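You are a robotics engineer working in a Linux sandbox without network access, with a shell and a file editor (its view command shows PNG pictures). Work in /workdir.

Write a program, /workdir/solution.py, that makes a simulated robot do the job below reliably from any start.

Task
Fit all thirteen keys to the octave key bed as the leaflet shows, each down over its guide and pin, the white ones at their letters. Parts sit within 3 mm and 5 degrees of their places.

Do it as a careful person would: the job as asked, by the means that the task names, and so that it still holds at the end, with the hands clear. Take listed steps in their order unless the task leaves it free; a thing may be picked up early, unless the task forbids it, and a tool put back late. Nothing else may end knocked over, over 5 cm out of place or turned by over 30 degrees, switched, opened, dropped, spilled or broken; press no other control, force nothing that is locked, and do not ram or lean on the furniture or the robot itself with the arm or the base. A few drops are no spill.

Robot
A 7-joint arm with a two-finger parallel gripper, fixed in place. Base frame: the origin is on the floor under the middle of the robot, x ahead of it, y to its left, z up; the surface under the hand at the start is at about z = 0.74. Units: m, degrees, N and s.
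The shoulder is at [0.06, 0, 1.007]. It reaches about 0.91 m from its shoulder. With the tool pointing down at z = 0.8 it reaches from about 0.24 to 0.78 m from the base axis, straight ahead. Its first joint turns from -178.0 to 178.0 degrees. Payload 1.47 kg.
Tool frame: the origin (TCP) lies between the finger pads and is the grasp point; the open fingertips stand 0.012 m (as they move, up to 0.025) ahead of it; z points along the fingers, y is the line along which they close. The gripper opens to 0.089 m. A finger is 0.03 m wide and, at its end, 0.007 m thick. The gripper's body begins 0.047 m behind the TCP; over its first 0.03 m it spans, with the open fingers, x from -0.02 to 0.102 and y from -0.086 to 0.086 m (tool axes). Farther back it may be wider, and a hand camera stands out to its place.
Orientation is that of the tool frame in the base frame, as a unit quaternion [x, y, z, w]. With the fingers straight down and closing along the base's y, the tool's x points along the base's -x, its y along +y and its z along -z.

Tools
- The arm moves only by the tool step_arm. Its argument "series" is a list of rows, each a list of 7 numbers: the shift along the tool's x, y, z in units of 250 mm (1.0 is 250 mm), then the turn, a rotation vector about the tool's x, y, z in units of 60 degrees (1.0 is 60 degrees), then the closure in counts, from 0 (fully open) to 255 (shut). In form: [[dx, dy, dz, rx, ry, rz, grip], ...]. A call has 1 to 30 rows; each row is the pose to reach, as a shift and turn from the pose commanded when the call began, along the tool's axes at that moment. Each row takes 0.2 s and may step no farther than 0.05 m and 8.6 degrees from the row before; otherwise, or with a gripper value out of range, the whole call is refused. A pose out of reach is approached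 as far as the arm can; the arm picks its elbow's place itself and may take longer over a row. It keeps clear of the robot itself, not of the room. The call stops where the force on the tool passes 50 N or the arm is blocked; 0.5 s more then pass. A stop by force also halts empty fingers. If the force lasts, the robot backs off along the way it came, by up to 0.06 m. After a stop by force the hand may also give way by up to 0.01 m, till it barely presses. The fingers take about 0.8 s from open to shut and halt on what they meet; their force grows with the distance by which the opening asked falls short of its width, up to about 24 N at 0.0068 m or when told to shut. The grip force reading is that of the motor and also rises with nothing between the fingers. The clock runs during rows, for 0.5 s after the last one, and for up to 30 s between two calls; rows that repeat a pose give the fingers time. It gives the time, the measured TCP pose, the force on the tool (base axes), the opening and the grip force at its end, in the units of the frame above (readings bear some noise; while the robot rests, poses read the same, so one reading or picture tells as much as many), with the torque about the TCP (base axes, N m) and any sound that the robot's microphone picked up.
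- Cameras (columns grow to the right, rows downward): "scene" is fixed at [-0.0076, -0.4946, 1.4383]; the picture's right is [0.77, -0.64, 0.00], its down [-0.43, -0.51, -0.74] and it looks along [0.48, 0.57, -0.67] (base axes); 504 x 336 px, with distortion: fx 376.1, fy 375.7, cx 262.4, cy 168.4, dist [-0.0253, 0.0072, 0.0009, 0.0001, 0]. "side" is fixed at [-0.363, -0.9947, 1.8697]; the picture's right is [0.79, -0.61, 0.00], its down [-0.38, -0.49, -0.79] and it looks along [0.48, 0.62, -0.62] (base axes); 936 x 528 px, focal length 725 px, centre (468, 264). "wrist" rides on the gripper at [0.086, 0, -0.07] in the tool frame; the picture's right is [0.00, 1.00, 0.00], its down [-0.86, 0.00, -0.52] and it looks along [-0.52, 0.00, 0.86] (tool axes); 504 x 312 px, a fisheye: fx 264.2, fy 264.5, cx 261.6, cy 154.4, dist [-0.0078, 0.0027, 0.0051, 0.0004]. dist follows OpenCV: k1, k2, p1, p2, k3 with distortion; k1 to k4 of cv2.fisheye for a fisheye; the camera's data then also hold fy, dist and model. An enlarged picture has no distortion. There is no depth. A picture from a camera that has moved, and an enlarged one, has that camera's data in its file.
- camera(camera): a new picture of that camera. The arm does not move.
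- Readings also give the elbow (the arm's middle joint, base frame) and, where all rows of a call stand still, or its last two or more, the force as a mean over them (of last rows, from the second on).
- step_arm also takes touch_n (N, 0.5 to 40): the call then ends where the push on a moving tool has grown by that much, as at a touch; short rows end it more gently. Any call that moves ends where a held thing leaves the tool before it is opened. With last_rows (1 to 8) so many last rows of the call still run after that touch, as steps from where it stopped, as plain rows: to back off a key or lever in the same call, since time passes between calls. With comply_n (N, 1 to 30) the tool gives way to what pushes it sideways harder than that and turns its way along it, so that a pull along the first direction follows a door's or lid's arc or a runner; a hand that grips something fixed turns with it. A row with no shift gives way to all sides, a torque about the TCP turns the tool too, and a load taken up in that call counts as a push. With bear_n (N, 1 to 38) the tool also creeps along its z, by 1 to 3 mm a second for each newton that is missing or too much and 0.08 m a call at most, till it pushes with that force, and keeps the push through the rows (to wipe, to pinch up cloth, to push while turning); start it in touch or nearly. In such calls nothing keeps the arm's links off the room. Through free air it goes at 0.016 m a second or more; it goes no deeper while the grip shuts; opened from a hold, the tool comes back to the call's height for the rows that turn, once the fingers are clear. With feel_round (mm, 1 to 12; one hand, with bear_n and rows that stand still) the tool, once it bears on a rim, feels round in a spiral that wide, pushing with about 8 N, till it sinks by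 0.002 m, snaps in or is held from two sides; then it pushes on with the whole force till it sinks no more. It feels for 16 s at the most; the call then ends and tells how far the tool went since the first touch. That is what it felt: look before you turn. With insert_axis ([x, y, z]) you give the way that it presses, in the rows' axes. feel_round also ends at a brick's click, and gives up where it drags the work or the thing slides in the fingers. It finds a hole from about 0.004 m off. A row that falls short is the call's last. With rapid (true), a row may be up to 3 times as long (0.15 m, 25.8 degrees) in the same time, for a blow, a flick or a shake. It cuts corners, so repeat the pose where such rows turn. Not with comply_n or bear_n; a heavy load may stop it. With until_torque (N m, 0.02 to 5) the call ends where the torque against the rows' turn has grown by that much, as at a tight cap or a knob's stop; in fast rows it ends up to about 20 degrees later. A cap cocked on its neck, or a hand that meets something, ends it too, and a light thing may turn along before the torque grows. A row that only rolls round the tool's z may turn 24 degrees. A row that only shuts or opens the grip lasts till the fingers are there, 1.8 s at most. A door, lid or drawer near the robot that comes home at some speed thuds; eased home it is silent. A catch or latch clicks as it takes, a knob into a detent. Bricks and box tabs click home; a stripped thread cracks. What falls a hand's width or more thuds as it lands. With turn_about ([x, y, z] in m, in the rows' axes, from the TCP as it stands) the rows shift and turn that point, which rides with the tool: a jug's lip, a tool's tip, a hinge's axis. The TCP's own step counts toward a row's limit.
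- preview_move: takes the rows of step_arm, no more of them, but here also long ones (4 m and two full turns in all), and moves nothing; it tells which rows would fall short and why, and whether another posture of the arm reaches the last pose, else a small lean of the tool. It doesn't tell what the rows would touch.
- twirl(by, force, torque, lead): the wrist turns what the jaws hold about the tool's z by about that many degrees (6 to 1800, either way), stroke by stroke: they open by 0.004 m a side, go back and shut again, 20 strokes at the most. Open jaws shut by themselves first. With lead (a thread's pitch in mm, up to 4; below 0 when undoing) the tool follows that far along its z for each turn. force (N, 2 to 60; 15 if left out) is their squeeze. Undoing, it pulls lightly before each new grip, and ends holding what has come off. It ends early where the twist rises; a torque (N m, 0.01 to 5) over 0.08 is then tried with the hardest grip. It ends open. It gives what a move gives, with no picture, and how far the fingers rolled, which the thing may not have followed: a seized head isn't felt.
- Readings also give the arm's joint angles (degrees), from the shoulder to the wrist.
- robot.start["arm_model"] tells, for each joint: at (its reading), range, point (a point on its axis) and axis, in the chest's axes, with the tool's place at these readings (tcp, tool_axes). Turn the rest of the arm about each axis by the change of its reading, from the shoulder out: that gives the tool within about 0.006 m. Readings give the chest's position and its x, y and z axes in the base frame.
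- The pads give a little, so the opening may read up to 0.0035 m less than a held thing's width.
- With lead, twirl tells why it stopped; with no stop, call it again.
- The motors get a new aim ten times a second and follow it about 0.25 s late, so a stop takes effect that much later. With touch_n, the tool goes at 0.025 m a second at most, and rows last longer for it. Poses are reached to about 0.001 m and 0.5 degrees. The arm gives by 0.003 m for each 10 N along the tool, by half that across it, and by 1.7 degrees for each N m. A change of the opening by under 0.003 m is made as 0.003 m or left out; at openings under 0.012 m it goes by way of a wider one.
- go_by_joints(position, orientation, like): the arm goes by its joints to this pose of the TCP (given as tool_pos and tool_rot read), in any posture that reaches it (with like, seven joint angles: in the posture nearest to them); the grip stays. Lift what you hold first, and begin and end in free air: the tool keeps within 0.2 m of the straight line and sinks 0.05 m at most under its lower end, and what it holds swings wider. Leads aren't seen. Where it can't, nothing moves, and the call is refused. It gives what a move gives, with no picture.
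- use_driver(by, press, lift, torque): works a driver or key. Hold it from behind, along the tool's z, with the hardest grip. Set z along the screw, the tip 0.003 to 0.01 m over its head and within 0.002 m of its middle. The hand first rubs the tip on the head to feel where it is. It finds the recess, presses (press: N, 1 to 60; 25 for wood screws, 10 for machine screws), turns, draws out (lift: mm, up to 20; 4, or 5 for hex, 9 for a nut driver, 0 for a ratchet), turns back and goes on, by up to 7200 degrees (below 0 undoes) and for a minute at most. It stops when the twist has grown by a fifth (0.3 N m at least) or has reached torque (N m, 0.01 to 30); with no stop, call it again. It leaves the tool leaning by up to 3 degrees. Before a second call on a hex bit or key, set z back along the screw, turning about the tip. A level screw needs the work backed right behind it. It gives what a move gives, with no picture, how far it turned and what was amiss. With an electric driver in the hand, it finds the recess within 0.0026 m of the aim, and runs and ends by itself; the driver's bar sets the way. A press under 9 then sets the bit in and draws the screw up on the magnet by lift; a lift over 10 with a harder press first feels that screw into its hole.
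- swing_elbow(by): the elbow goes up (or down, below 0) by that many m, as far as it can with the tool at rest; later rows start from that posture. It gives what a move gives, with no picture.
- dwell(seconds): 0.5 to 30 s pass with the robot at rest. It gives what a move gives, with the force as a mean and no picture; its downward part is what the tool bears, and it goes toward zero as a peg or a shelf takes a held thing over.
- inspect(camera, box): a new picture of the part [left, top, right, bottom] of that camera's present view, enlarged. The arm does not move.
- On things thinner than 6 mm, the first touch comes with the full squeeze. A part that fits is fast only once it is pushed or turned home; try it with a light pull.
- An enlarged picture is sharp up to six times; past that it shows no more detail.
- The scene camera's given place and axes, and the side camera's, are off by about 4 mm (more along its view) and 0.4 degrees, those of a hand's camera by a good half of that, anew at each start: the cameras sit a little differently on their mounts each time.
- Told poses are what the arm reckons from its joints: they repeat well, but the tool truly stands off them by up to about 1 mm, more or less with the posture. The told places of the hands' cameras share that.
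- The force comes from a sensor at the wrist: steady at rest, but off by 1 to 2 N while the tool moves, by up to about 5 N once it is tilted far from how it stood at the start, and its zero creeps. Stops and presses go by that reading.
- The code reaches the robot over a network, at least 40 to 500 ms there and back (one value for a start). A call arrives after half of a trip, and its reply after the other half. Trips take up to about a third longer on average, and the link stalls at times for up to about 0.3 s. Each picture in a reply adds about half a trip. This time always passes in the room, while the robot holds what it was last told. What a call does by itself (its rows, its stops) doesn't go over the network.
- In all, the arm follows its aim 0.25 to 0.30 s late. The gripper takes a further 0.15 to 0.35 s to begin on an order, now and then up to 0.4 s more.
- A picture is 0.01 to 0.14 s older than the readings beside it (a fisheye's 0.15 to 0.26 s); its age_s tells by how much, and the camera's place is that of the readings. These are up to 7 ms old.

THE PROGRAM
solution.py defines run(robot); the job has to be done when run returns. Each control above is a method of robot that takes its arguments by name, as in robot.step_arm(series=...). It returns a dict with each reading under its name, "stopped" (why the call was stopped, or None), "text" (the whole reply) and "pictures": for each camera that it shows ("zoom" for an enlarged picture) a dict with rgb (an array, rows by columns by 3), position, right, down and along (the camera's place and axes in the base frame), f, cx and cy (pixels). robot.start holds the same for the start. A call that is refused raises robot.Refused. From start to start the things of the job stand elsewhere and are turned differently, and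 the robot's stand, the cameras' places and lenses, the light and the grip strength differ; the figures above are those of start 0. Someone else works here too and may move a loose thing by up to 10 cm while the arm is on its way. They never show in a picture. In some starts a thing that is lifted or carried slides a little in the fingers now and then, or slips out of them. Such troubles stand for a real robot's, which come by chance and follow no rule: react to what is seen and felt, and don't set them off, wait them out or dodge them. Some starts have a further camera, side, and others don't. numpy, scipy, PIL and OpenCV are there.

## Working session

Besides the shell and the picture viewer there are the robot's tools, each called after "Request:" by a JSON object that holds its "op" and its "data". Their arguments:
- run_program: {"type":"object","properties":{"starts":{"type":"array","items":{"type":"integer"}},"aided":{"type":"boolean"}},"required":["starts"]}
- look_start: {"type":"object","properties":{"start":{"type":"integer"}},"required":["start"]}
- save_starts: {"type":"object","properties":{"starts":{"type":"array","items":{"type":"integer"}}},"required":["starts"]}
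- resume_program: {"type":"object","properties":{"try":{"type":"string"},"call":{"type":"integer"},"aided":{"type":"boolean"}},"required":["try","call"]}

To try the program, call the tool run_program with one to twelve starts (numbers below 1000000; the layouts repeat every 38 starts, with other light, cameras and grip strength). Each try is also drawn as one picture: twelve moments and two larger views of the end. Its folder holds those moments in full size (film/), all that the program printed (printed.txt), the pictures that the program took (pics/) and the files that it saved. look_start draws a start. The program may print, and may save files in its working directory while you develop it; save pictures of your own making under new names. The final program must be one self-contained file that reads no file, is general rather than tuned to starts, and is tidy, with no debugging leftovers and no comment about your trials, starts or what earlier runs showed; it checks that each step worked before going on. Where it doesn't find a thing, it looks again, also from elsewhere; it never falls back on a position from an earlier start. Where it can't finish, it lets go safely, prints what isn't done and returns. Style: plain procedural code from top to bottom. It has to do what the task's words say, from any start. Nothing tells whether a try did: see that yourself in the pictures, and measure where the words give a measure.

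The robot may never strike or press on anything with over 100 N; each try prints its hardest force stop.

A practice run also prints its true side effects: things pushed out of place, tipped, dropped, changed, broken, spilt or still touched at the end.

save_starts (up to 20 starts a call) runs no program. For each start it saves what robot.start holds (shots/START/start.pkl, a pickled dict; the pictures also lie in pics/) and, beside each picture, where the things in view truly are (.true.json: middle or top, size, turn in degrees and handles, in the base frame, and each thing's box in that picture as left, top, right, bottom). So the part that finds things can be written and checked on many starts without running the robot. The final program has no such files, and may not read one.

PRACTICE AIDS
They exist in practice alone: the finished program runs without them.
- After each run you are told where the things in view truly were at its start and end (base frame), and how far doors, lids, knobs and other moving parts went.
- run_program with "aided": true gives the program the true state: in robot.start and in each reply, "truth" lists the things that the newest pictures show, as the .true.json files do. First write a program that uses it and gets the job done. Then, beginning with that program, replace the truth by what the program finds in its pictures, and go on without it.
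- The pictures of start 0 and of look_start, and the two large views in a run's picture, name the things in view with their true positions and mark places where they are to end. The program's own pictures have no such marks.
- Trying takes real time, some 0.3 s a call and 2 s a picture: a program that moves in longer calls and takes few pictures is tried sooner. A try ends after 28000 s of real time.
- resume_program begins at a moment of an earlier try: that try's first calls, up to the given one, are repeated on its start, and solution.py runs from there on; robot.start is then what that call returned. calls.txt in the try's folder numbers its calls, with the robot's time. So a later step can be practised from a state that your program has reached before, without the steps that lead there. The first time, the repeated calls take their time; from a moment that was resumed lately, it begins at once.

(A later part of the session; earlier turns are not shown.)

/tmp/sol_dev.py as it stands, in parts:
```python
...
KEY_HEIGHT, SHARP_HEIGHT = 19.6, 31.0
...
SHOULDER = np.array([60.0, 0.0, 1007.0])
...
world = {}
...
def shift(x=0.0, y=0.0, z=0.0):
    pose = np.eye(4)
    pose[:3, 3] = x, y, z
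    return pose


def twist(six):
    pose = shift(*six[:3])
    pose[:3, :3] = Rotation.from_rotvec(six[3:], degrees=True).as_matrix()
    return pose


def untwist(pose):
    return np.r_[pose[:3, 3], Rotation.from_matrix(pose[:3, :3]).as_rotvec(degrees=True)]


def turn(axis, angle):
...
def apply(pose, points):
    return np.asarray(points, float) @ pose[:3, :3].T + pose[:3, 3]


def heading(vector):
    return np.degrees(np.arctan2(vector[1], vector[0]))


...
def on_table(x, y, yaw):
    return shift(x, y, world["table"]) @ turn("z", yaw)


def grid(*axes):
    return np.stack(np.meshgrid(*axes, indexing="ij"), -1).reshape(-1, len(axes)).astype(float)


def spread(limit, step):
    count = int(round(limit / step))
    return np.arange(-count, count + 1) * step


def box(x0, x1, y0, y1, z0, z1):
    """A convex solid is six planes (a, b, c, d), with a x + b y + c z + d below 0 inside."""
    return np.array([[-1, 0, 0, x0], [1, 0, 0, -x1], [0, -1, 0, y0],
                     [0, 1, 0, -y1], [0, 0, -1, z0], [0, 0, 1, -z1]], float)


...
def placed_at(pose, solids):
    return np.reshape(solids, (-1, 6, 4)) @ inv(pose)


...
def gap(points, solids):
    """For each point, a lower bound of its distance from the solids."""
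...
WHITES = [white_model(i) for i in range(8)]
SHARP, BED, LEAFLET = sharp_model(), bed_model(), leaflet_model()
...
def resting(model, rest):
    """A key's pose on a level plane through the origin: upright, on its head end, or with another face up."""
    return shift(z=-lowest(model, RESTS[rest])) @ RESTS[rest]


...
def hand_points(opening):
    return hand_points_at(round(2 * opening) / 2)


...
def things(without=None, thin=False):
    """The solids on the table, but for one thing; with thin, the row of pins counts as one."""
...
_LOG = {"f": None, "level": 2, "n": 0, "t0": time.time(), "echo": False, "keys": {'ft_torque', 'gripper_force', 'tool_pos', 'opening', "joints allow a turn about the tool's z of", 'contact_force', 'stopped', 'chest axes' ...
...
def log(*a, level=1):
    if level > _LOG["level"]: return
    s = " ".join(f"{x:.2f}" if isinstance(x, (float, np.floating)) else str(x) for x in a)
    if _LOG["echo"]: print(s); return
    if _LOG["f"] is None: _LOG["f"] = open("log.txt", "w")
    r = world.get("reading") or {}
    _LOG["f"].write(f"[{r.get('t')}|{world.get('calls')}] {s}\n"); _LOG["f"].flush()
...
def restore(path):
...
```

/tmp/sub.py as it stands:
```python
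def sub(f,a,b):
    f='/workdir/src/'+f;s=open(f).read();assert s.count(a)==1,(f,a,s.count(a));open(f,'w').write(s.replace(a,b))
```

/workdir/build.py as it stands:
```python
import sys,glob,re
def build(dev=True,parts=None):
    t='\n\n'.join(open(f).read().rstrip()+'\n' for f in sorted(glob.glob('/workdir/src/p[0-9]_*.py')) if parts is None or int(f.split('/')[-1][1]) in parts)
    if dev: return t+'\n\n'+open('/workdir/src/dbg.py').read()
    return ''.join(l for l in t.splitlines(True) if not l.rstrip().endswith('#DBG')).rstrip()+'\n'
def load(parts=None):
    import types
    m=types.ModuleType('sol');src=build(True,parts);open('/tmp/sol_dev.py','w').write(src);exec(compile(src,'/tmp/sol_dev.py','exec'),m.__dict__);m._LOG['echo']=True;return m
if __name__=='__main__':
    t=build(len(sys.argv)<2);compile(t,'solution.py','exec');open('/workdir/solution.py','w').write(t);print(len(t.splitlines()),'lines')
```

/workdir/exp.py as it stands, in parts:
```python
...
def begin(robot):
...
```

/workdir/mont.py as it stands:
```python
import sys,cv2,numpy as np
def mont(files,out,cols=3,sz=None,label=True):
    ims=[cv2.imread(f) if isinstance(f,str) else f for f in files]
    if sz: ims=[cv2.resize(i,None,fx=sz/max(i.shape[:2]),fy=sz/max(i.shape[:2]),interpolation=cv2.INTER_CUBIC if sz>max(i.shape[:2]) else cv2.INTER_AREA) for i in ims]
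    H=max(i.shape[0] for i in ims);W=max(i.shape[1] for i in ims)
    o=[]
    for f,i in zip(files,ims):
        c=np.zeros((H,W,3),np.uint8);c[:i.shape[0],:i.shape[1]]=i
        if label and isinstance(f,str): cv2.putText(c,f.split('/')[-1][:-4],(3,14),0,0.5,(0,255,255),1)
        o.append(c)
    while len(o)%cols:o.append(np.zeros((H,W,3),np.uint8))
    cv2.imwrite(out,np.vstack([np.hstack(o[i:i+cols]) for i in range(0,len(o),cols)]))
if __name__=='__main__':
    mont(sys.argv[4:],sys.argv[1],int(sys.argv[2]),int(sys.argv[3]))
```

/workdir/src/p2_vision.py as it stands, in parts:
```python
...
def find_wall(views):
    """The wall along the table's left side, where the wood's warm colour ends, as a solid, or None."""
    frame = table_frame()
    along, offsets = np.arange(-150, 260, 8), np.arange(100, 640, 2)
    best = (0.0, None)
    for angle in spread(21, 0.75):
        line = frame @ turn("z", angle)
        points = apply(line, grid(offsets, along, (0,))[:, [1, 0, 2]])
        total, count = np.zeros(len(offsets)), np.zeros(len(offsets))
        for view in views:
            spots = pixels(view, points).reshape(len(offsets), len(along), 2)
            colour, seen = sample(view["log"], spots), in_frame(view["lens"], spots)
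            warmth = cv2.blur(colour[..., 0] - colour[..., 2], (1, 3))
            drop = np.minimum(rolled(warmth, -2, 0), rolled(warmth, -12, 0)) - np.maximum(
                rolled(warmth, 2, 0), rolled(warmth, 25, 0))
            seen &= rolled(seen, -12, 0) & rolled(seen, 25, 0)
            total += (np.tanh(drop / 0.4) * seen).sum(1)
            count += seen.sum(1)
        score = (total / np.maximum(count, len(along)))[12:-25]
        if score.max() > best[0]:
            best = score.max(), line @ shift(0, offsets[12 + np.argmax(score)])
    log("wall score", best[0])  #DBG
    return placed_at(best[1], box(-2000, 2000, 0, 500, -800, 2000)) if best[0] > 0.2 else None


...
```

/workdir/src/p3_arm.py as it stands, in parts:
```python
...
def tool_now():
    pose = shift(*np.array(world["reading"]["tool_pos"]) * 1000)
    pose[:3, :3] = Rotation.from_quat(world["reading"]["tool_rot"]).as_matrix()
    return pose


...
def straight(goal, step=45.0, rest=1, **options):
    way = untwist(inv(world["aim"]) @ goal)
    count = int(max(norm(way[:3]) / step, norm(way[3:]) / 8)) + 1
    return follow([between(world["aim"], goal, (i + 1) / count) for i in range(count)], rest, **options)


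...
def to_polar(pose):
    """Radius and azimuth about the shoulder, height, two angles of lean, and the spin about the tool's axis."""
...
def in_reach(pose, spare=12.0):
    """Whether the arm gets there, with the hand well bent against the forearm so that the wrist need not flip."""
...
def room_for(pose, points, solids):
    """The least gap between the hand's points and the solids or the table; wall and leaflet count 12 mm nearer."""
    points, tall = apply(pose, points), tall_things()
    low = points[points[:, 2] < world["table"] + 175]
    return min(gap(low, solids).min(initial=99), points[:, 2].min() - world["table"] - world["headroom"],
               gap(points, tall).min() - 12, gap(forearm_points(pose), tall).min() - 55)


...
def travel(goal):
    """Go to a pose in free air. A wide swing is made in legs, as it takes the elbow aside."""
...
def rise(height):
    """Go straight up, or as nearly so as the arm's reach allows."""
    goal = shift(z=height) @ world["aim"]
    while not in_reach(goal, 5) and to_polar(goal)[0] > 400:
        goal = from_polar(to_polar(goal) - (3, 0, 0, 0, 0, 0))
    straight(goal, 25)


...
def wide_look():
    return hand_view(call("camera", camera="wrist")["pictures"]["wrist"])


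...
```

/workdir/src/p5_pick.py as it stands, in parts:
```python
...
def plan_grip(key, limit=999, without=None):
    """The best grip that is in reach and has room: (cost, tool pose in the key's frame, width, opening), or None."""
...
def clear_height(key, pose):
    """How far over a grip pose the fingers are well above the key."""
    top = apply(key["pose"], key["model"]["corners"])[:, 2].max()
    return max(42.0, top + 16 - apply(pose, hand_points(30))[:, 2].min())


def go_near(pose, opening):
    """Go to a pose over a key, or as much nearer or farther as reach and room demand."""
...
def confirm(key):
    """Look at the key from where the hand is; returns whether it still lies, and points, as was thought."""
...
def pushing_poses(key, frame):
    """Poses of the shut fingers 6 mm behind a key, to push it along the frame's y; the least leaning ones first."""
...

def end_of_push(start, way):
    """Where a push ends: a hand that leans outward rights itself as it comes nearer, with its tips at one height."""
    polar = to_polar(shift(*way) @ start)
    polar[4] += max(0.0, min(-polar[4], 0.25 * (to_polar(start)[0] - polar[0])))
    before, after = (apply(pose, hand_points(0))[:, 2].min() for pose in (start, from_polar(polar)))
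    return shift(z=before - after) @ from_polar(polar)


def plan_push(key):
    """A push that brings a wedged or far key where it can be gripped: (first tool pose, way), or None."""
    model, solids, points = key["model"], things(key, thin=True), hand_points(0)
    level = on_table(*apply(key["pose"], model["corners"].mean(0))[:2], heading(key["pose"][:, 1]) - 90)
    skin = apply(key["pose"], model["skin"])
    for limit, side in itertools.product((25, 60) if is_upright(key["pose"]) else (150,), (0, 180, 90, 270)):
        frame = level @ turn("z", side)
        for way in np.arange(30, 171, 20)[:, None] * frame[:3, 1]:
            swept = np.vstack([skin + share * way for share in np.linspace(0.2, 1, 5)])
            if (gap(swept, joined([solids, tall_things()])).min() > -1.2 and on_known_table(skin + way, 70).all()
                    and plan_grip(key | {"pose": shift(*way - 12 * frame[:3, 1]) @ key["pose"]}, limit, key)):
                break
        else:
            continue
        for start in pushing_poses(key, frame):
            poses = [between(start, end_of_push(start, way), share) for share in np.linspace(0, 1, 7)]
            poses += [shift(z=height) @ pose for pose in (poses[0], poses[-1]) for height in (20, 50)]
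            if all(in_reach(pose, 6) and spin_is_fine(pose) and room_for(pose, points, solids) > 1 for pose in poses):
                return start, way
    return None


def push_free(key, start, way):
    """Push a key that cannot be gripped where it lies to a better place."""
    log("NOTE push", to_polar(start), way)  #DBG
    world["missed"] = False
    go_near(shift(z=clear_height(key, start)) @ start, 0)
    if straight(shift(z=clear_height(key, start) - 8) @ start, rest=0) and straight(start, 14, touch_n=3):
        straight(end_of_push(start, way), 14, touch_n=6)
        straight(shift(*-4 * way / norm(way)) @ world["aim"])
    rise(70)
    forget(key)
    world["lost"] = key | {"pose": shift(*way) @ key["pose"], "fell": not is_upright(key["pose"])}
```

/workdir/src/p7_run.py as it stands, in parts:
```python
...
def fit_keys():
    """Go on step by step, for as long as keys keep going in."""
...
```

View /tmp/m.png

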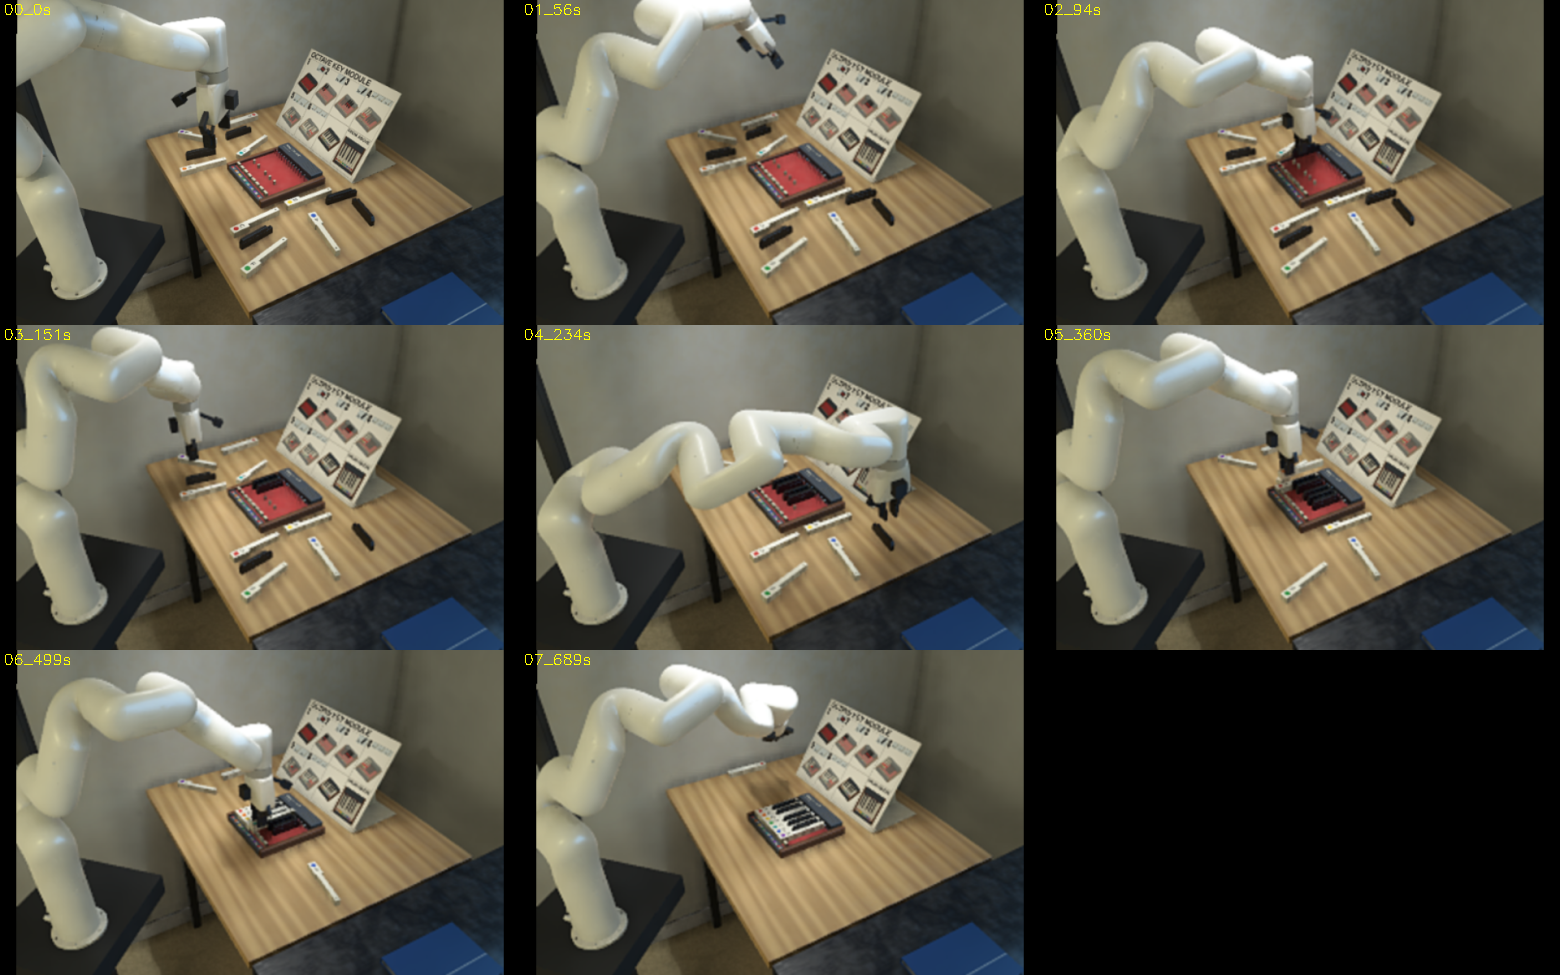

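```bash
cd /workdir; P=runs/032_start72/pics; python3 mont.py /tmp/m.png 3 520 $P/431_zoom.png $P/434_zoom.png $P/437_zoom.png $P/447_zoom.png $P/451_zoom.png $P/454_zoom.png; for n in 434 437 447 451; do python3 -c "
import json;d=json.load(open('$P/${n}_zoom.json'));print($n,{k:d[k] for k in d if k in('position','along','t','age_s')})"; done; cat runs/032_start72/printed.txt
```

```text
434 {'position': [0.4581, 0.4848, 0.9296], 'along': [-0.3501, -0.3859, -0.8535], 'age_s': 0.207}
437 {'position': [0.091, 0.6545, 0.9144], 'along': [0.3468, 0.5643, -0.7491], 'age_s': 0.206}
447 {'position': [0.1747, 0.7417, 1.1368], 'along': [-0.0026, -0.0001, -1.0], 'age_s': 0.2}
451 {'position': [0.258, 0.7149, 1.0573], 'along': [-0.3282, 0.1159, -0.9374], 'age_s': 0.201}
Stopped: no way to grip the key
Not fitted: high C
```

View /tmp/m.png

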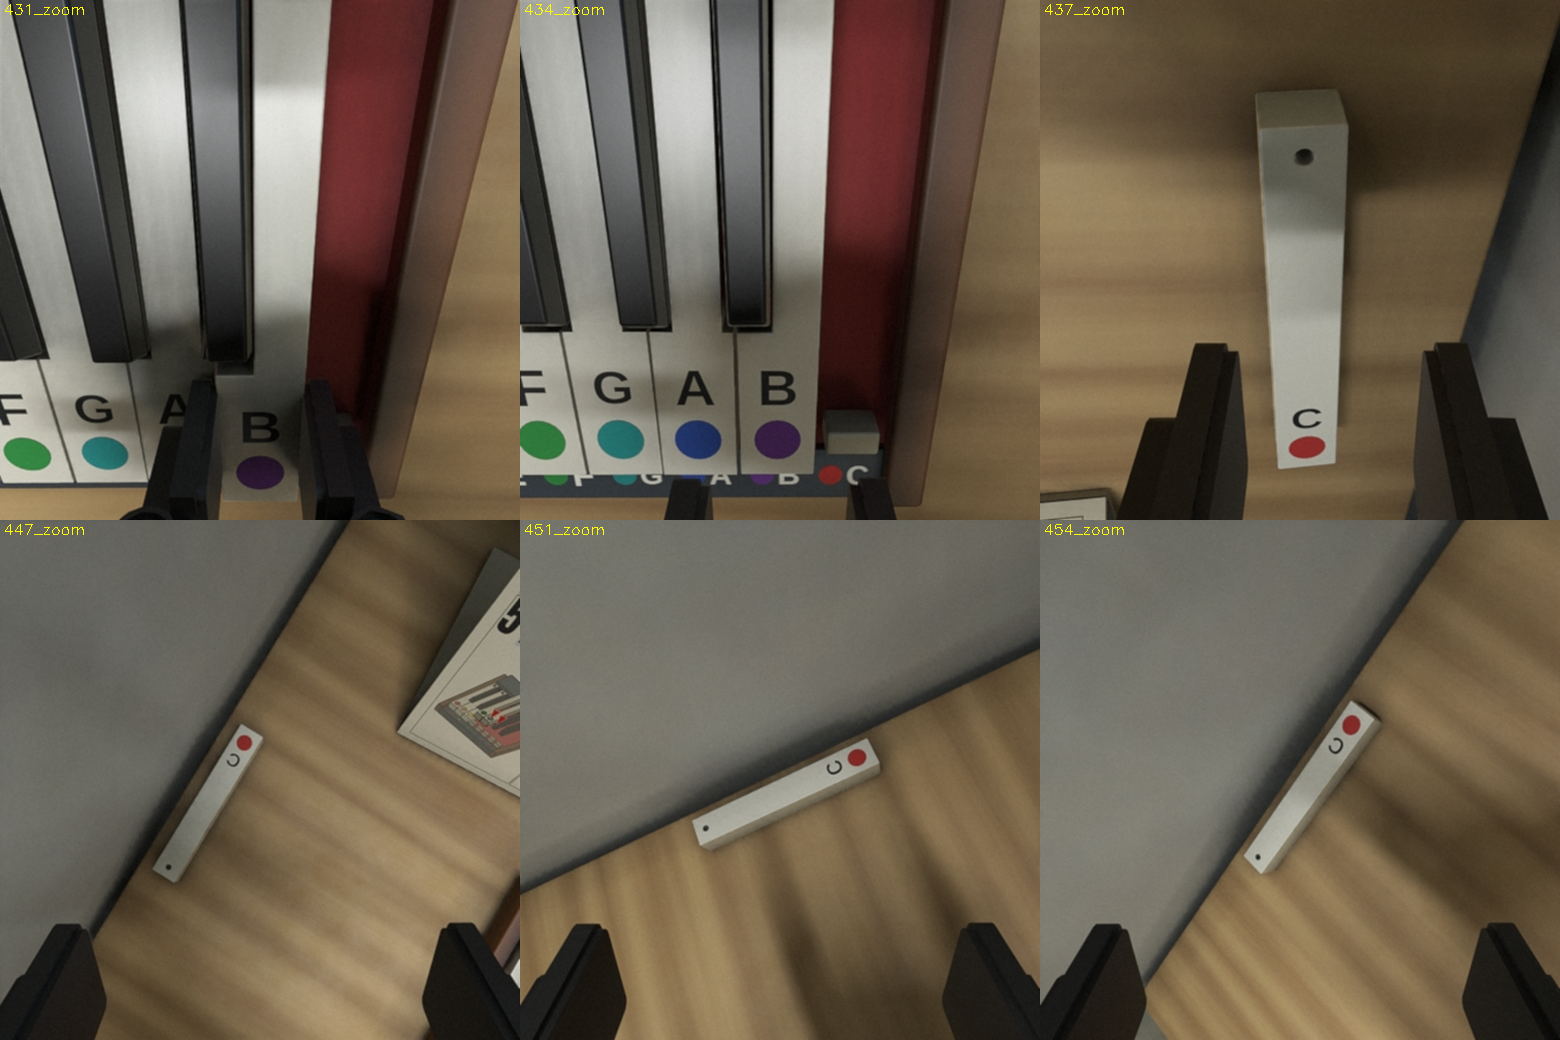

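```bash
cd /workdir; python3 build.py
```

```text
2169 lines
```

Request:
{"op": "run_program", "data": {"starts": [72], "aided": true}}

```text
start 72: the program ran to its end; ended at 655 s after 415 calls; force stops 0; side effects: none; picture: runs/033_start72/film.png
truly, at the start (base frame, m): octave key bed middle [0.4, 0.506, 0.762], turned -44.0 degrees; low c note key middle [0.408, 0.288, 0.75], turned -40.0 degrees; d note key middle [0.17, 0.488, 0.75], turned -49.0 degrees; e note key middle [0.522, 0.426, 0.75], turned -46.0 degrees; f note key middle [0.468, 0.177, 0.75], turned -29.0 degrees; g note key middle [0.287, 0.638, 0.75], turned -21.0 degrees; a note key middle [0.591, 0.297, 0.75], turned -142.0 degrees; b note key middle [0.08, 0.647, 0.75], turned -94.0 degrees; high c note key middle [0.187, 0.789, 0.75], turned 140.0 degrees; sharp key middle [0.21, 0.709, 0.755], turned -40.0 degrees; sharp key middle [0.134, 0.55, 0.755], turned -52.0 degrees; sharp key middle [0.613, 0.456, 0.755], turned -49.0 degrees; sharp key middle [0.68, 0.409, 0.755], turned 37.0 degrees; sharp key middle [0.425, 0.235, 0.755], turned -36.0 degrees
truly, at the end (base frame, m): octave key bed middle [0.4, 0.506, 0.762], turned -44.0 degrees; low c note key middle [0.331, 0.553, 0.77], turned -44.0 degrees; d note key middle [0.348, 0.537, 0.77], turned -44.0 degrees; e note key middle [0.364, 0.521, 0.77], turned -44.0 degrees; f note key middle [0.382, 0.504, 0.77], turned -44.0 degrees; g note key middle [0.399, 0.488, 0.77], turned -44.0 degrees; a note key middle [0.416, 0.472, 0.77], turned -44.0 degrees; b note key middle [0.433, 0.456, 0.77], turned -43.0 degrees; high c note key middle [0.45, 0.439, 0.77], turned -44.0 degrees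; sharp key middle [0.355, 0.564, 0.775], turned -44.0 degrees; sharp key middle [0.405, 0.517, 0.775], turned -43.0 degrees; sharp key middle [0.375, 0.545, 0.775], turned -43.0 degrees; sharp key middle [0.444, 0.479, 0.775], turned -43.0 degrees; sharp key middle [0.425, 0.498, 0.775], turned -44.0 degrees; key module leaflet middle [0.539, 0.748, 0.873], turned -41.0 degrees
truly, parts that move: notebook cover turns from 0 (shut) to 178 (open) degrees: -0 at the start, -0 to -0 on the way, -0 at the end
```

```bash
cd /workdir; cat exp.py; ls runs/033_start72/dbg | tail -12; grep -n "wall" runs/033_start72/log.txt | head; cat > /tmp/feas.py <<'EOF'
import build, numpy as np, sys, time, glob
m=build.load()
f=sorted(glob.glob('/workdir/runs/033_start72/dbg/*confirm.pkl'))[-2]
m.restore(f)
w=m.world; w.update(headroom=0.0,held=None,missed=False,avoid=[])
print(f,[s['name'] for s in w['fitted']],w['wall'][0,2])
key={'model':m.WHITES[7],'pose':m.on_table(137,791,135),'score':1,'round':1}
w['loose']=[key]
t=time.time();print(m.plan_grip(key),time.time()-t)
t=time.time();print(m.plan_push(key),time.time()-t)
EOF
python3 - < /tmp/feas.py
```

```text
import sys,glob
from build import build
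open('solution.py','w').write(build()+'\n\n'+'''
def begin(robot):
    start = robot.start
    lens = start["pictures"].get("wrist") or robot.camera(camera="wrist")["pictures"]["wrist"]
    world.update(robot=robot, reading=start, lens=lens, closure=0, eye=np.eye(4), doubt=5.0,
                 table=740.0, bed=None, leaflet=None, wall=None, loose=[], fitted=[], held=None, lost=None,
                 ground=[], round=0, mounts=[], headroom=0.0, avoid=[], odd=[], bed_lost=False, missed=False)
    world["arm"] = start.get("arm_model") or pickle.load(open("/workdir/shots/0/start.pkl", "rb"))["arm_model"]
    world["aim"] = tool_now()
    world["mount"] = inv(tool_now()) @ told_pose(world["lens"])
'''+open(sys.argv[1]).read())
080_seat.jpg
080_seat.pkl
081_seat.jpg
081_seat.pkl
082_seat.jpg
082_seat.pkl
083_seated.jpg
083_seated.pkl
084_final.jpg
084_final.pkl
085_final.jpg
085_final.pkl
20:[13.9|7] wall score 0.43
23:[13.9|7] leaflet [539.54 749.96 739.78  -0.13   0.15 -40.71] wall [  0.71  -0.7    0.   487.16]
/workdir/runs/033_start72/dbg/077_confirm.pkl ['C sharp', 'D sharp', 'F sharp', 'G sharp', 'A sharp', 'low C', 'D', 'E', 'F', 'G', 'A', 'B'] [  0.71  -0.7    0.   487.16]
None 1.4796597957611084
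None 9.41141390800476
```

```bash
cd /workdir; cp runs/033_start72/dbg/077_confirm.pkl tmp/st72.pkl; cat > /tmp/e1.py <<'EOF'
def run(robot):
    begin(robot); _LOG["echo"]=True
    restore("/workdir/tmp/st72.pkl"); world["loose"]=[]
    world["closure"]=255
    n=world["wall"][0,2,:3]; d=world["wall"][0,2,3]
    wall=world["wall"]; 
    # touch the wall
    p=np.array([10.,700,0]); p-=n*(n@p+d); p[2]=world["table"]+70
    zt=-n*np.sin(np.radians(50))-np.array([0,0,1])*np.cos(np.radians(50))
    y=np.cross((0,0,1),n); x=np.cross(y,zt)
    if x[2]<0: x,y=-x,-y
    T=np.eye(4); T[:3,:3]=np.c_[x,y,zt]; T[:3,3]=p+n*70
    print(in_reach(T),to_polar(T))
    travel(T)
    straight(shift(*-n*110)@T,5,touch_n=2)
    pts=apply(tool_now(),hand_points(0))
    print("wall beyond the edge by",-(pts@n+d).min(), world["reading"]["stopped"])
    straight(T)
    # drag
    key={"model":WHITES[7],"pose":on_table(137,791,135),"score":1,"round":1}
    for along in (20,):
        top=apply(key["pose"],(0,along,KEY_HEIGHT))
        for lean in (35,):
            zt=-n*np.sin(np.radians(lean))-np.array([0,0,1])*np.cos(np.radians(lean))
            az=turn("z",-25)[:3,:3]; zt=az@zt
            y=np.cross((0,0,1),zt); y/=norm(y); x=np.cross(y,zt)
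            if x[2]<0: x,y=-x,-y
            T=np.eye(4); T[:3,:3]=np.c_[x,y,zt]
            pts=apply(T,hand_points(0)); low=pts[pts[:,2]<pts[:,2].min()+0.1].mean(0)
            T[:3,3]=top-low
            pts=apply(T,hand_points(0))
            print(in_reach(T),to_polar(T),"edge gap",(pts@n+d).min())
    world["wall"]=None
    travel(shift(z=50)@shift(*n*30)@T)
    straight(shift(z=10)@T)
    straight(shift(z=-6)@T,5,touch_n=5)
    print(untwist(inv(T)@tool_now()),world["reading"]["contact_force"])
    wide_look()
    for i in range(4):
        straight(shift(*n*15)@world["aim"],8)
    wide_look()
    rise(60)
    wide_look()
EOF
python3 exp.py /tmp/e1.py
```

```text
(no output)
```

Request:
{"op": "resume_program", "data": {"try": "032_start72", "call": 398}}

```text
start 72: the program crashed; ended at 635 s after 1 calls; force stops 0; side effects: none; picture: runs/034_start72/film.png
truly, at the start (base frame, m): octave key bed middle [0.4, 0.506, 0.762], turned -44.0 degrees; low c note key middle [0.408, 0.288, 0.75], turned -40.0 degrees; d note key middle [0.17, 0.488, 0.75], turned -49.0 degrees; e note key middle [0.522, 0.426, 0.75], turned -46.0 degrees; f note key middle [0.468, 0.177, 0.75], turned -29.0 degrees; g note key middle [0.287, 0.638, 0.75], turned -21.0 degrees; a note key middle [0.591, 0.297, 0.75], turned -142.0 degrees; b note key middle [0.08, 0.647, 0.75], turned -94.0 degrees; high c note key middle [0.187, 0.789, 0.75], turned 140.0 degrees; sharp key middle [0.21, 0.709, 0.755], turned -40.0 degrees; sharp key middle [0.134, 0.55, 0.755], turned -52.0 degrees; sharp key middle [0.613, 0.456, 0.755], turned -49.0 degrees; sharp key middle [0.68, 0.409, 0.755], turned 37.0 degrees; sharp key middle [0.425, 0.235, 0.755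], turned -36.0 degrees
truly, at the end (base frame, m): octave key bed middle [0.4, 0.506, 0.762], turned -44.0 degrees; low c note key middle [0.331, 0.553, 0.77], turned -43.0 degrees; d note key middle [0.348, 0.537, 0.77], turned -43.0 degrees; e note key middle [0.365, 0.52, 0.77], turned -43.0 degrees; f note key middle [0.382, 0.504, 0.77], turned -43.0 degrees; g note key middle [0.399, 0.488, 0.77], turned -43.0 degrees; a note key middle [0.416, 0.472, 0.77], turned -44.0 degrees; b note key middle [0.433, 0.455, 0.77], turned -43.0 degrees; high c note key middle [0.137, 0.791, 0.75], turned 135.0 degrees; sharp key middle [0.355, 0.565, 0.775], turned -43.0 degrees; sharp key middle [0.405, 0.517, 0.775], turned -44.0 degrees; sharp key middle [0.375, 0.545, 0.775], turned -43.0 degrees; sharp key middle [0.445, 0.479, 0.775], turned -43.0 degrees; sharp key middle [0.425, 0.498, 0.775], turned -43.0 degrees; key module leaflet middle [0.539, 0.748, 0.873], turned -41.0 degrees
truly, parts that move: notebook cover turns from 0 (shut) to 178 (open) degrees: -0 at the start, -0 to -0 on the way, -0 at the end
False [651.34  90.09 809.44  35.42 -35.29  45.1 ]
Traceback (most recent call last):
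  File "solution.py", line 2195, in run
    travel(T)
    ~~~~~~^^^
  File "solution.py", line 1121, in travel
    path = free_path(goal)
  File "solution.py", line 1115, in free_path
    raise Trouble("no free way for the hand")
<run_path>.Trouble: no free way for the hand
```

```bash
cd /workdir; sed -i 's/np.radians(50)/np.radians(36)/g' /tmp/e1.py; python3 exp.py /tmp/e1.py
```

```text
(no output)
```

Request:
{"op": "resume_program", "data": {"try": "032_start72", "call": 398}}

```text
start 72: the program ran to its end; ended at 659 s after 16 calls; force stops 0; side effects: none; picture: runs/035_start72/film.png
truly, at the start (base frame, m): octave key bed middle [0.4, 0.506, 0.762], turned -44.0 degrees; low c note key middle [0.408, 0.288, 0.75], turned -40.0 degrees; d note key middle [0.17, 0.488, 0.75], turned -49.0 degrees; e note key middle [0.522, 0.426, 0.75], turned -46.0 degrees; f note key middle [0.468, 0.177, 0.75], turned -29.0 degrees; g note key middle [0.287, 0.638, 0.75], turned -21.0 degrees; a note key middle [0.591, 0.297, 0.75], turned -142.0 degrees; b note key middle [0.08, 0.647, 0.75], turned -94.0 degrees; high c note key middle [0.187, 0.789, 0.75], turned 140.0 degrees; sharp key middle [0.21, 0.709, 0.755], turned -40.0 degrees; sharp key middle [0.134, 0.55, 0.755], turned -52.0 degrees; sharp key middle [0.613, 0.456, 0.755], turned -49.0 degrees; sharp key middle [0.68, 0.409, 0.755], turned 37.0 degrees; sharp key middle [0.425, 0.235, 0.755], turned -36.0 degrees
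truly, at the end (base frame, m): octave key bed middle [0.4, 0.506, 0.762], turned -44.0 degrees; low c note key middle [0.331, 0.553, 0.77], turned -43.0 degrees; d note key middle [0.348, 0.537, 0.77], turned -43.0 degrees; e note key middle [0.365, 0.52, 0.77], turned -43.0 degrees; f note key middle [0.382, 0.504, 0.77], turned -43.0 degrees; g note key middle [0.399, 0.488, 0.77], turned -43.0 degrees; a note key middle [0.416, 0.472, 0.77], turned -44.0 degrees; b note key middle [0.433, 0.455, 0.77], turned -43.0 degrees; high c note key middle [0.137, 0.791, 0.75], turned 135.0 degrees; sharp key middle [0.355, 0.565, 0.775], turned -43.0 degrees; sharp key middle [0.405, 0.517, 0.775], turned -44.0 degrees; sharp key middle [0.375, 0.545, 0.775], turned -43.0 degrees; sharp key middle [0.445, 0.479, 0.775], turned -43.0 degrees; sharp key middle [0.425, 0.498, 0.775], turned -43.0 degrees; key module leaflet middle [0.539, 0.748, 0.873], turned -41.0 degrees
_n': 2} miss [-55.13   0.4  -39.64  -0.06   0.03   0.16] q [67.3, 42.9, 25.5, 97.3, 29.5, 22.0, -77.6] F [-1.0, 0.1, -2.0] [0.06, -0.01, -0.05] op 0.00 stopped in row 11: the force on the tool changed by as much as was asked; the commanded pose now lies on the row's line, as far along as the tool got
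wall beyond the edge by 23.469479288948435 stopped in row 11: the force on the tool changed by as much as was asked; the commanded pose now lies on the row's line, as far along as the tool got
follow 2 {} miss [ 0.42  0.19 -0.52 -0.11 -0.07  0.15] q [60.7, 39.0, 28.6, 104.3, 31.8, 21.3, -82.6] F [-1.5, 0.3, -2.2] [0.05, -0.05, -0.07] op 0.00 
True [778.54  85.34 788.28  14.71 -31.76  24.85] edge gap -27.8607284651344
posture? [ 60.7  39.   28.6 104.3  31.8  21.3 -82.6] [ 85.21  35.71   0.   101.36  58.45  31.62 -97.94] 15.16 26.95
posture [82.4, 35.8, 3.3, 101.4, 56.2, 30.6, -97.1] [ 0.41  0.33 -0.27  0.12 -0.02 -0.05] None
travel [759.54  83.61 838.28  15.66 -31.3   26.58] 2 5
follow 7 {} miss [ 0.28 -0.8  -0.31  0.01  0.1  -0.22] q [87.3, 49.1, -8.1, 77.4, 46.8, 29.3, -63.4] F [-1.9, 0.8, -1.3] [-0.02, -0.2, -0.12] op 0.00 
  miss [ 0.28 -0.8  -0.31  0.01  0.1  -0.22] [87.3, 49.1, -8.1, 77.4, 46.8, 29.3, -63.4]
follow 3 {} miss [-0.09  2.53 -1.06 -0.11  0.96  0.21] q [89.0, 57.1, -8.3, 70.2, 49.6, 27.3, -63.2] F [0.7, -2.9, 0.5] [0.44, 0.13, -0.07] op 0.00 
follow 5 {'touch_n': 5} miss [ 4.35  0.96 -8.82  0.17  0.7   0.56] q [88.6, 57.7, -7.7, 70.1, 49.5, 27.2, -63.2] F [0.3, -2.5, -3.1] [0.25, -0.02, -0.09] op 0.00 stopped in row 3: the force on the tool changed by as much as was asked; the commanded pose now lies on the row's line, as far along as the tool got
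[ 0.91  0.96 -3.9   0.17  0.7   0.56] [0.3, -2.5, -3.1]
follow 3 {} miss [ 1.72  0.1  -2.34  0.08 -0.05  0.16] q [88.1, 55.7, -7.8, 72.9, 49.2, 27.2, -64.3] F [-1.8, 0.9, -1.5] [-0.03, -0.18, -0.1] op 0.00 
follow 3 {} miss [ 1.47  0.08 -2.39  0.02 -0.14  0.14] q [86.8, 53.7, -6.8, 76.1, 50.2, 26.4, -66.9] F [-1.5, 0.9, -1.6] [-0.02, -0.15, -0.09] op 0.00 
follow 3 {} miss [ 1.81 -0.37 -2.27  0.08 -0.05  0.16] q [85.4, 52.0, -5.9, 78.9, 51.0, 25.8, -69.3] F [-1.6, 0.8, -1.4] [-0.02, -0.17, -0.1] op 0.00 
follow 3 {} miss [ 1.7   0.12 -2.11 -0.03 -0.13  0.3 ] q [83.8, 50.4, -4.9, 81.5, 51.9, 25.3, -71.7] F [-1.9, 1.0, -1.6] [-0.02, -0.19, -0.11] op 0.00 
follow 4 {} miss [ 1.72  0.15 -1.97  0.02 -0.14  0.14] q [85.2, 44.2, -7.7, 82.7, 47.2, 29.9, -65.8] F [-1.9, 0.7, -1.5] [0.0, -0.2, -0.13] op 0.00
```

```bash
cd /workdir; cat > /tmp/e2.py <<'EOF'
def run(robot):
    begin(robot); _LOG["echo"]=True
    restore("/workdir/tmp/st72.pkl"); world["loose"]=[]
    world["closure"]=255
    n=world["wall"][0,2,:3]; d=world["wall"][0,2,3]
    key={"model":WHITES[7],"pose":on_table(137,791,135),"score":1,"round":1}
    top=apply(key["pose"],(0,15,KEY_HEIGHT))
    best=(-99,None)
    outward=turn("z",heading(top-SHOULDER))
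    for lean,sway,spin in grid((12,24,33,41),spread(24,12),range(-150,180,30)):
        T=outward@twist((0,0,0,sway,-lean,0))@turn("z",spin)@turn("x",180)
        pts=apply(T,hand_points(0)); low=pts[pts[:,2]<pts[:,2].min()+0.5].mean(0)
        T[:3,3]=top-low
        g=(apply(T,hand_points(0))@n+d).min()
        if in_reach(T,6) and in_reach(shift(z=40)@T,6) and g>best[0]: best=g,T,(lean,sway,spin)
    g,T,how=best
    print(g,how,to_polar(T))
    world["wall"]=None
    travel(shift(z=40)@shift(*n*10)@T)
    straight(shift(z=10)@T)
    straight(shift(z=-6)@T,5,touch_n=5)
    print((tool_now()-T)[:3,3],world["reading"]["contact_force"])
    wide_look()
    for i in range(4):
        straight(shift(*n*15)@world["aim"],8)
    wide_look()
    rise(40)
    wide_look()
EOF
python3 exp.py /tmp/e2.py
```

```text
(no output)
```

Request:
{"op": "resume_program", "data": {"try": "032_start72", "call": 398}}

```text
start 72: the program ran to its end; ended at 648 s after 12 calls; force stops 0; side effects: none; picture: runs/036_start72/film.png
truly, at the start (base frame, m): octave key bed middle [0.4, 0.506, 0.762], turned -44.0 degrees; low c note key middle [0.408, 0.288, 0.75], turned -40.0 degrees; d note key middle [0.17, 0.488, 0.75], turned -49.0 degrees; e note key middle [0.522, 0.426, 0.75], turned -46.0 degrees; f note key middle [0.468, 0.177, 0.75], turned -29.0 degrees; g note key middle [0.287, 0.638, 0.75], turned -21.0 degrees; a note key middle [0.591, 0.297, 0.75], turned -142.0 degrees; b note key middle [0.08, 0.647, 0.75], turned -94.0 degrees; high c note key middle [0.187, 0.789, 0.75], turned 140.0 degrees; sharp key middle [0.21, 0.709, 0.755], turned -40.0 degrees; sharp key middle [0.134, 0.55, 0.755], turned -52.0 degrees; sharp key middle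 [0.613, 0.456, 0.755], turned -49.0 degrees; sharp key middle [0.68, 0.409, 0.755], turned 37.0 degrees; sharp key middle [0.425, 0.235, 0.755], turned -36.0 degrees
truly, at the end (base frame, m): octave key bed middle [0.4, 0.506, 0.762], turned -44.0 degrees; low c note key middle [0.331, 0.553, 0.77], turned -43.0 degrees; d note key middle [0.348, 0.537, 0.77], turned -43.0 degrees; e note key middle [0.365, 0.52, 0.77], turned -43.0 degrees; f note key middle [0.382, 0.504, 0.77], turned -43.0 degrees; g note key middle [0.399, 0.488, 0.77], turned -43.0 degrees; a note key middle [0.416, 0.472, 0.77], turned -44.0 degrees; b note key middle [0.433, 0.455, 0.77], turned -43.0 degrees; high c note key middle [0.178, 0.749, 0.75], turned 138.0 degrees; sharp key middle [0.355, 0.565, 0.775], turned -43.0 degrees; sharp key middle [0.405, 0.517, 0.775], turned -44.0 degrees; sharp key middle [0.375, 0.545, 0.775], turned -43.0 degrees; sharp key middle [0.445, 0.479, 0.775], turned -43.0 degrees; sharp key middle [0.425, 0.498, 0.775], turned -43.0 degrees; key module leaflet middle [0.539, 0.748, 0.873], turned -41.0 degrees
13.644678847051296 (33.0, 24.0, -30.0) [785.2   84.17 786.01  24.55 -32.59 -29.04]
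travel [778.94  83.6  826.01  24.88 -32.35 -28.47] 2 7
follow 9 {} miss [ 0.33  0.99 -1.18 -0.37  0.17 -0.07] q [62.2, 58.1, 26.8, 71.5, 16.4, 26.0, 3.3] F [-1.6, 0.7, -1.7] [0.03, -0.11, -0.09] op 0.00 
  miss [ 0.33  0.99 -1.18 -0.37  0.17 -0.07] [62.2, 58.1, 26.8, 71.5, 16.4, 26.0, 3.3]
follow 2 {} miss [-0.36  0.83 -0.11 -0.07 -0.08  0.27] q [63.7, 62.8, 26.7, 68.2, 16.1, 24.7, 2.8] F [-1.7, 0.7, -1.7] [0.02, -0.12, -0.1] op 0.00 
follow 5 {'touch_n': 5} miss [ 1.85 -1.84 -2.51  0.11  0.11  0.18] q [63.8, 64.6, 27.0, 67.2, 16.0, 23.9, 2.0] F [-1.8, -0.1, 2.3] [-0.02, -0.08, -0.08] op 0.00 
[ 0.7   0.66 -2.51] [-1.8, -0.1, 2.3]
follow 3 {} miss [ 2.08 -2.52 -1.89  0.25  0.35  0.23] q [61.4, 63.1, 28.2, 70.7, 16.6, 22.7, 0.2] F [-2.4, 2.0, 2.4] [0.03, -0.06, -0.12] op 0.00 
follow 3 {} miss [ 1.84 -2.75 -1.8   0.21  0.2   0.27] q [60.0, 61.2, 27.8, 73.7, 19.7, 22.3, -3.0] F [-2.4, 1.7, 2.8] [0.01, -0.03, -0.1] op 0.00 
follow 3 {} miss [ 1.27 -3.12 -1.71  0.21  0.2   0.27] q [57.7, 59.9, 28.9, 76.7, 20.2, 21.7, -4.8] F [-3.0, 1.9, 2.4] [0.03, -0.02, -0.11] op 0.00 
follow 3 {} miss [ 1.87 -3.1  -1.64  0.21  0.2   0.27] q [55.4, 58.7, 29.9, 79.3, 20.6, 21.2, -6.4] F [-2.7, 1.6, 2.4] [0.02, -0.02, -0.11] op 0.00 
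follow 3 {} miss [-0.7   0.53 -0.25 -0.07 -0.08  0.27] q [55.2, 53.9, 29.3, 80.9, 20.5, 24.0, -3.9] F [-1.7, 0.7, -1.8] [0.03, -0.11, -0.11] op 0.00
```

```bash
cd /workdir; cp -r src tmp/src_032; cat > /tmp/x.py <<'EOF'
exec(open('/tmp/sub.py').read())
sub('p5_pick.py','''def end_of_push(start, way):''','''def dragging_poses(key):
    """Poses of the shut fingers aimed through a key's top at its core, to drag it; the least leaning ones first."""
    core = apply(key["pose"], key["model"]["core"])
    places = core[::2] if key["model"] is not SHARP else core[1::4]
    choices = grid((0, 12, 24, 33, 41), spread(24, 12), spread(150, 30), range(len(places)))
    aside = norm(places - core.mean(0), axis=1)
    for lean, sway, spin, index in sorted(choices, key=lambda choice: norm(choice * (1, 1.2, 0.05, 0))
                                          + 0.4 * aside[int(choice[3])]):
        place = places[int(index)]
        pose = (turn("z", heading(place - SHOULDER)) @ twist((0, 0, 0, sway, -lean, 0)) @ turn("z", spin)
                @ turn("x", 180))
        points = apply(pose, hand_points(0))
        yield shift(*place - points[points[:, 2] < points[:, 2].min() + 0.5].mean(0)) @ pose


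def end_of_push(start, way):''')
sub('p5_pick.py','''        for start in pushing_poses(key, frame):
''','''        for start in itertools.chain(pushing_poses(key, frame), dragging_poses(key)):
            if not in_reach(start, 6) or room_for(start, points, solids) < 1:
                continue
''')
sub('p5_pick.py','''    """A push that brings a wedged or far key where it can be gripped: (first tool pose, way), or None."""''',
'''    """A push or drag that brings a wedged or far key where it can be gripped: (first tool pose, way), or None."""''')
sub('p5_pick.py','''    """Push a key that cannot be gripped where it lies to a better place."""
    log("NOTE push", to_polar(start), way)  #DBG
    world["missed"] = False
    go_near(shift(z=clear_height(key, start)) @ start, 0)
    if straight(shift(z=clear_height(key, start) - 8) @ start, rest=0) and straight(start, 14, touch_n=3):
        straight(end_of_push(start, way), 14, touch_n=6)
        straight(shift(*-4 * way / norm(way)) @ world["aim"])
''','''    """Push or drag a key that cannot be gripped where it lies to a better place."""
    by_top = gap(apply(start, hand_points(0)), placed_at(key["pose"], key["model"]["solids"])).min() < 0
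    log("NOTE push", by_top, to_polar(start), way)  #DBG
    world["missed"] = False
    go_near(shift(z=clear_height(key, start)) @ start, 0)
    above = straight(shift(z=clear_height(key, start) - 8) @ start, rest=0)
    if above and (straight(start, 7, touch_n=3) or by_top):
        pressed = shift(z=max(-3.5, start[2, 3] - world["aim"][2, 3])) @ world["aim"]
        straight(pressed)
        straight(end_of_push(pressed, way), 14, touch_n=6)
        straight(shift(*-4 * way / norm(way)) @ world["aim"])
''')
sub('p2_vision.py','''    """The wall along the table's left side, where the wood's warm colour ends, as a solid, or None."""''',
'''    """The wall along the table's left side, just behind where the wood's warm colour ends, as a solid, or None."""''')
sub('p2_vision.py','box(-2000, 2000, 0, 500, -800, 2000)','box(-2000, 2000, 10, 500, -800, 2000)')
EOF
python3 - < /tmp/x.py
cat > /tmp/feas.py <<'EOF'
import build, numpy as np, sys, time, glob, os
m=build.load()
m.restore('/workdir/tmp/st72.pkl')
w=m.world; w.update(headroom=0.0,held=None,missed=False,avoid=[])
n,d=w['wall'][0,2,:3].copy(),w['wall'][0,2,3]
w['wall']=m.placed_at(m.shift(*-10*n),w['wall'])
seed=int(os.environ.get('SEED',0)); rng=np.random.default_rng(seed)
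for i in range(int(os.environ.get('N',50))):
    while True:
        model=m.WHITES[rng.integers(8)] if rng.random()<.6 else m.SHARP
        c=np.array([(187,789),(80,647),(210,709)][rng.integers(3)])+m.turn('z',rng.uniform(0,360))[:2,0]*rng.uniform(30,110)
        rest=0 if rng.random()<.7 else int(rng.choice((2,3,4)))
        yaw=rng.uniform(-180,180) if rng.random()<.4 else rng.choice((135,-45))+rng.normal()*12
        pose=m.on_table(*c,yaw)@m.resting(model,rest)
        skin=m.apply(pose,model['skin']); e=(skin@n+d).min()
        w['loose']=[]
        if -10<e<70 and m.gap(skin,m.things()).min()>3: break
    key={'model':model,'pose':pose,'score':1,'round':1}; w['loose']=[key]
    t=time.time(); g=m.plan_grip(key); p=None if g else m.plan_push(key)
    kind='grip %.0f'%g[0] if g else 'NONE' if not p else ('drag' if m.gap(m.apply(p[0],m.hand_points(0)),m.placed_at(pose,model['solids'])).min()<0 else 'push')+' %s'%np.round(p[1][:2])
    r=np.linalg.norm((skin-m.SHOULDER)[:,:2],axis=1)
    print(f"{model['name']:7s} rest {rest} at {c.round()} yaw {yaw:5.0f} edge {e:4.0f} r {r.min():.0f}-{r.max():.0f} {kind} {time.time()-t:.0f}s",flush=True)
EOF
(SEED=1 N=45 OMP_NUM_THREADS=1 python3 - < /tmp/feas.py > /tmp/f1.txt 2>&1 &) ; SEED=2 N=45 OMP_NUM_THREADS=1 timeout 560 python3 - < /tmp/feas.py > /tmp/f2.txt 2>&1; cat /tmp/f1.txt /tmp/f2.txt | grep -v grip; cat /tmp/f1.txt /tmp/f2.txt | grep -c grip
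```

```text
G       rest 0 at [140. 792.] yaw   130 edge   16 r 738-859 drag [ 45. -54.] 2s
high C  rest 0 at [ 53. 714.] yaw   147 edge   -5 r 646-784 drag [ 42. -27.] 2s
G       rest 2 at [170. 866.] yaw   131 edge   -8 r 804-930 NONE 1s
sharp   rest 0 at [ 88. 734.] yaw   131 edge   23 r 697-774 drag [ 20. -23.] 3s
D       rest 2 at [215. 766.] yaw  -105 edge   25 r 780-809 push [ -8. -29.] 3s
sharp   rest 2 at [232. 862.] yaw   -52 edge    7 r 842-937 NONE 1s
high C  rest 0 at [220. 860.] yaw   120 edge    6 r 819-933 NONE 1s
E       rest 0 at [  1. 653.] yaw   -54 edge    5 r 610-699 push [89. 65.] 4s
sharp   rest 3 at [225. 814.] yaw   -86 edge   35 r 814-851 drag [  4. -70.] 3s
F       rest 0 at [227. 891.] yaw   -58 edge   -8 r 849-966 NONE 0s
low C   rest 0 at [ 23. 681.] yaw   -50 edge    5 r 630-738 NONE 5s
low C   rest 0 at [132. 771.] yaw   -50 edge   19 r 715-837 drag [ 32. -38.] 2s
G       rest 0 at [224. 841.] yaw   115 edge   22 r 808-911 drag [  63. -136.] 1s
A       rest 0 at [133. 783.] yaw   133 edge   19 r 728-851 drag [ 34. -36.] 2s
76
```

```bash
cd /workdir; cat > /tmp/e3.py <<'EOF'
def run(robot):
    begin(robot)
    restore("/workdir/tmp/st72.pkl")
    n=world["wall"][0,2,:3].copy(); world["wall"]=placed_at(shift(*-10*n),world["wall"])
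    world["lost"]=world["loose"][0]|{"denied":True,"fell":False}; world["loose"]=[]; world["missed"]=True
    fit_keys()
EOF
python3 exp.py /tmp/e3.py
```

```text
(no output)
```

Request:
{"op": "resume_program", "data": {"try": "032_start72", "call": 398}}

```text
start 72: the program ran to its end; ended at 737 s after 59 calls; force stops 0; side effects: none; picture: runs/037_start72/film.png
truly, at the start (base frame, m): octave key bed middle [0.4, 0.506, 0.762], turned -44.0 degrees; low c note key middle [0.408, 0.288, 0.75], turned -40.0 degrees; d note key middle [0.17, 0.488, 0.75], turned -49.0 degrees; e note key middle [0.522, 0.426, 0.75], turned -46.0 degrees; f note key middle [0.468, 0.177, 0.75], turned -29.0 degrees; g note key middle [0.287, 0.638, 0.75], turned -21.0 degrees; a note key middle [0.591, 0.297, 0.75], turned -142.0 degrees; b note key middle [0.08, 0.647, 0.75], turned -94.0 degrees; high c note key middle [0.187, 0.789, 0.75], turned 140.0 degrees; sharp key middle [0.21, 0.709, 0.755], turned -40.0 degrees; sharp key middle [0.134, 0.55, 0.755], turned -52.0 degrees; sharp key middle [0.613, 0.456, 0.755], turned -49.0 degrees; sharp key middle [0.68, 0.409, 0.755], turned 37.0 degrees; sharp key middle [0.425, 0.235, 0.755], turned -36.0 degrees
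truly, at the end (base frame, m): octave key bed middle [0.4, 0.506, 0.762], turned -44.0 degrees; low c note key middle [0.331, 0.553, 0.77], turned -43.0 degrees; d note key middle [0.348, 0.537, 0.77], turned -43.0 degrees; e note key middle [0.365, 0.52, 0.77], turned -43.0 degrees; f note key middle [0.382, 0.504, 0.77], turned -43.0 degrees; g note key middle [0.399, 0.488, 0.77], turned -43.0 degrees; a note key middle [0.416, 0.472, 0.77], turned -44.0 degrees; b note key middle [0.433, 0.455, 0.77], turned -43.0 degrees; high c note key middle [0.45, 0.439, 0.77], turned -44.0 degrees; sharp key middle [0.355, 0.565, 0.775], turned -43.0 degrees; sharp key middle [0.405, 0.517, 0.775], turned -44.0 degrees; sharp key middle [0.375, 0.545, 0.775], turned -43.0 degrees; sharp key middle [0.445, 0.479, 0.775], turned -43.0 degrees; sharp key middle [0.425, 0.498, 0.775], turned -43.0 degrees; key module leaflet middle [0.539, 0.748, 0.873], turned -41.0 degrees
```

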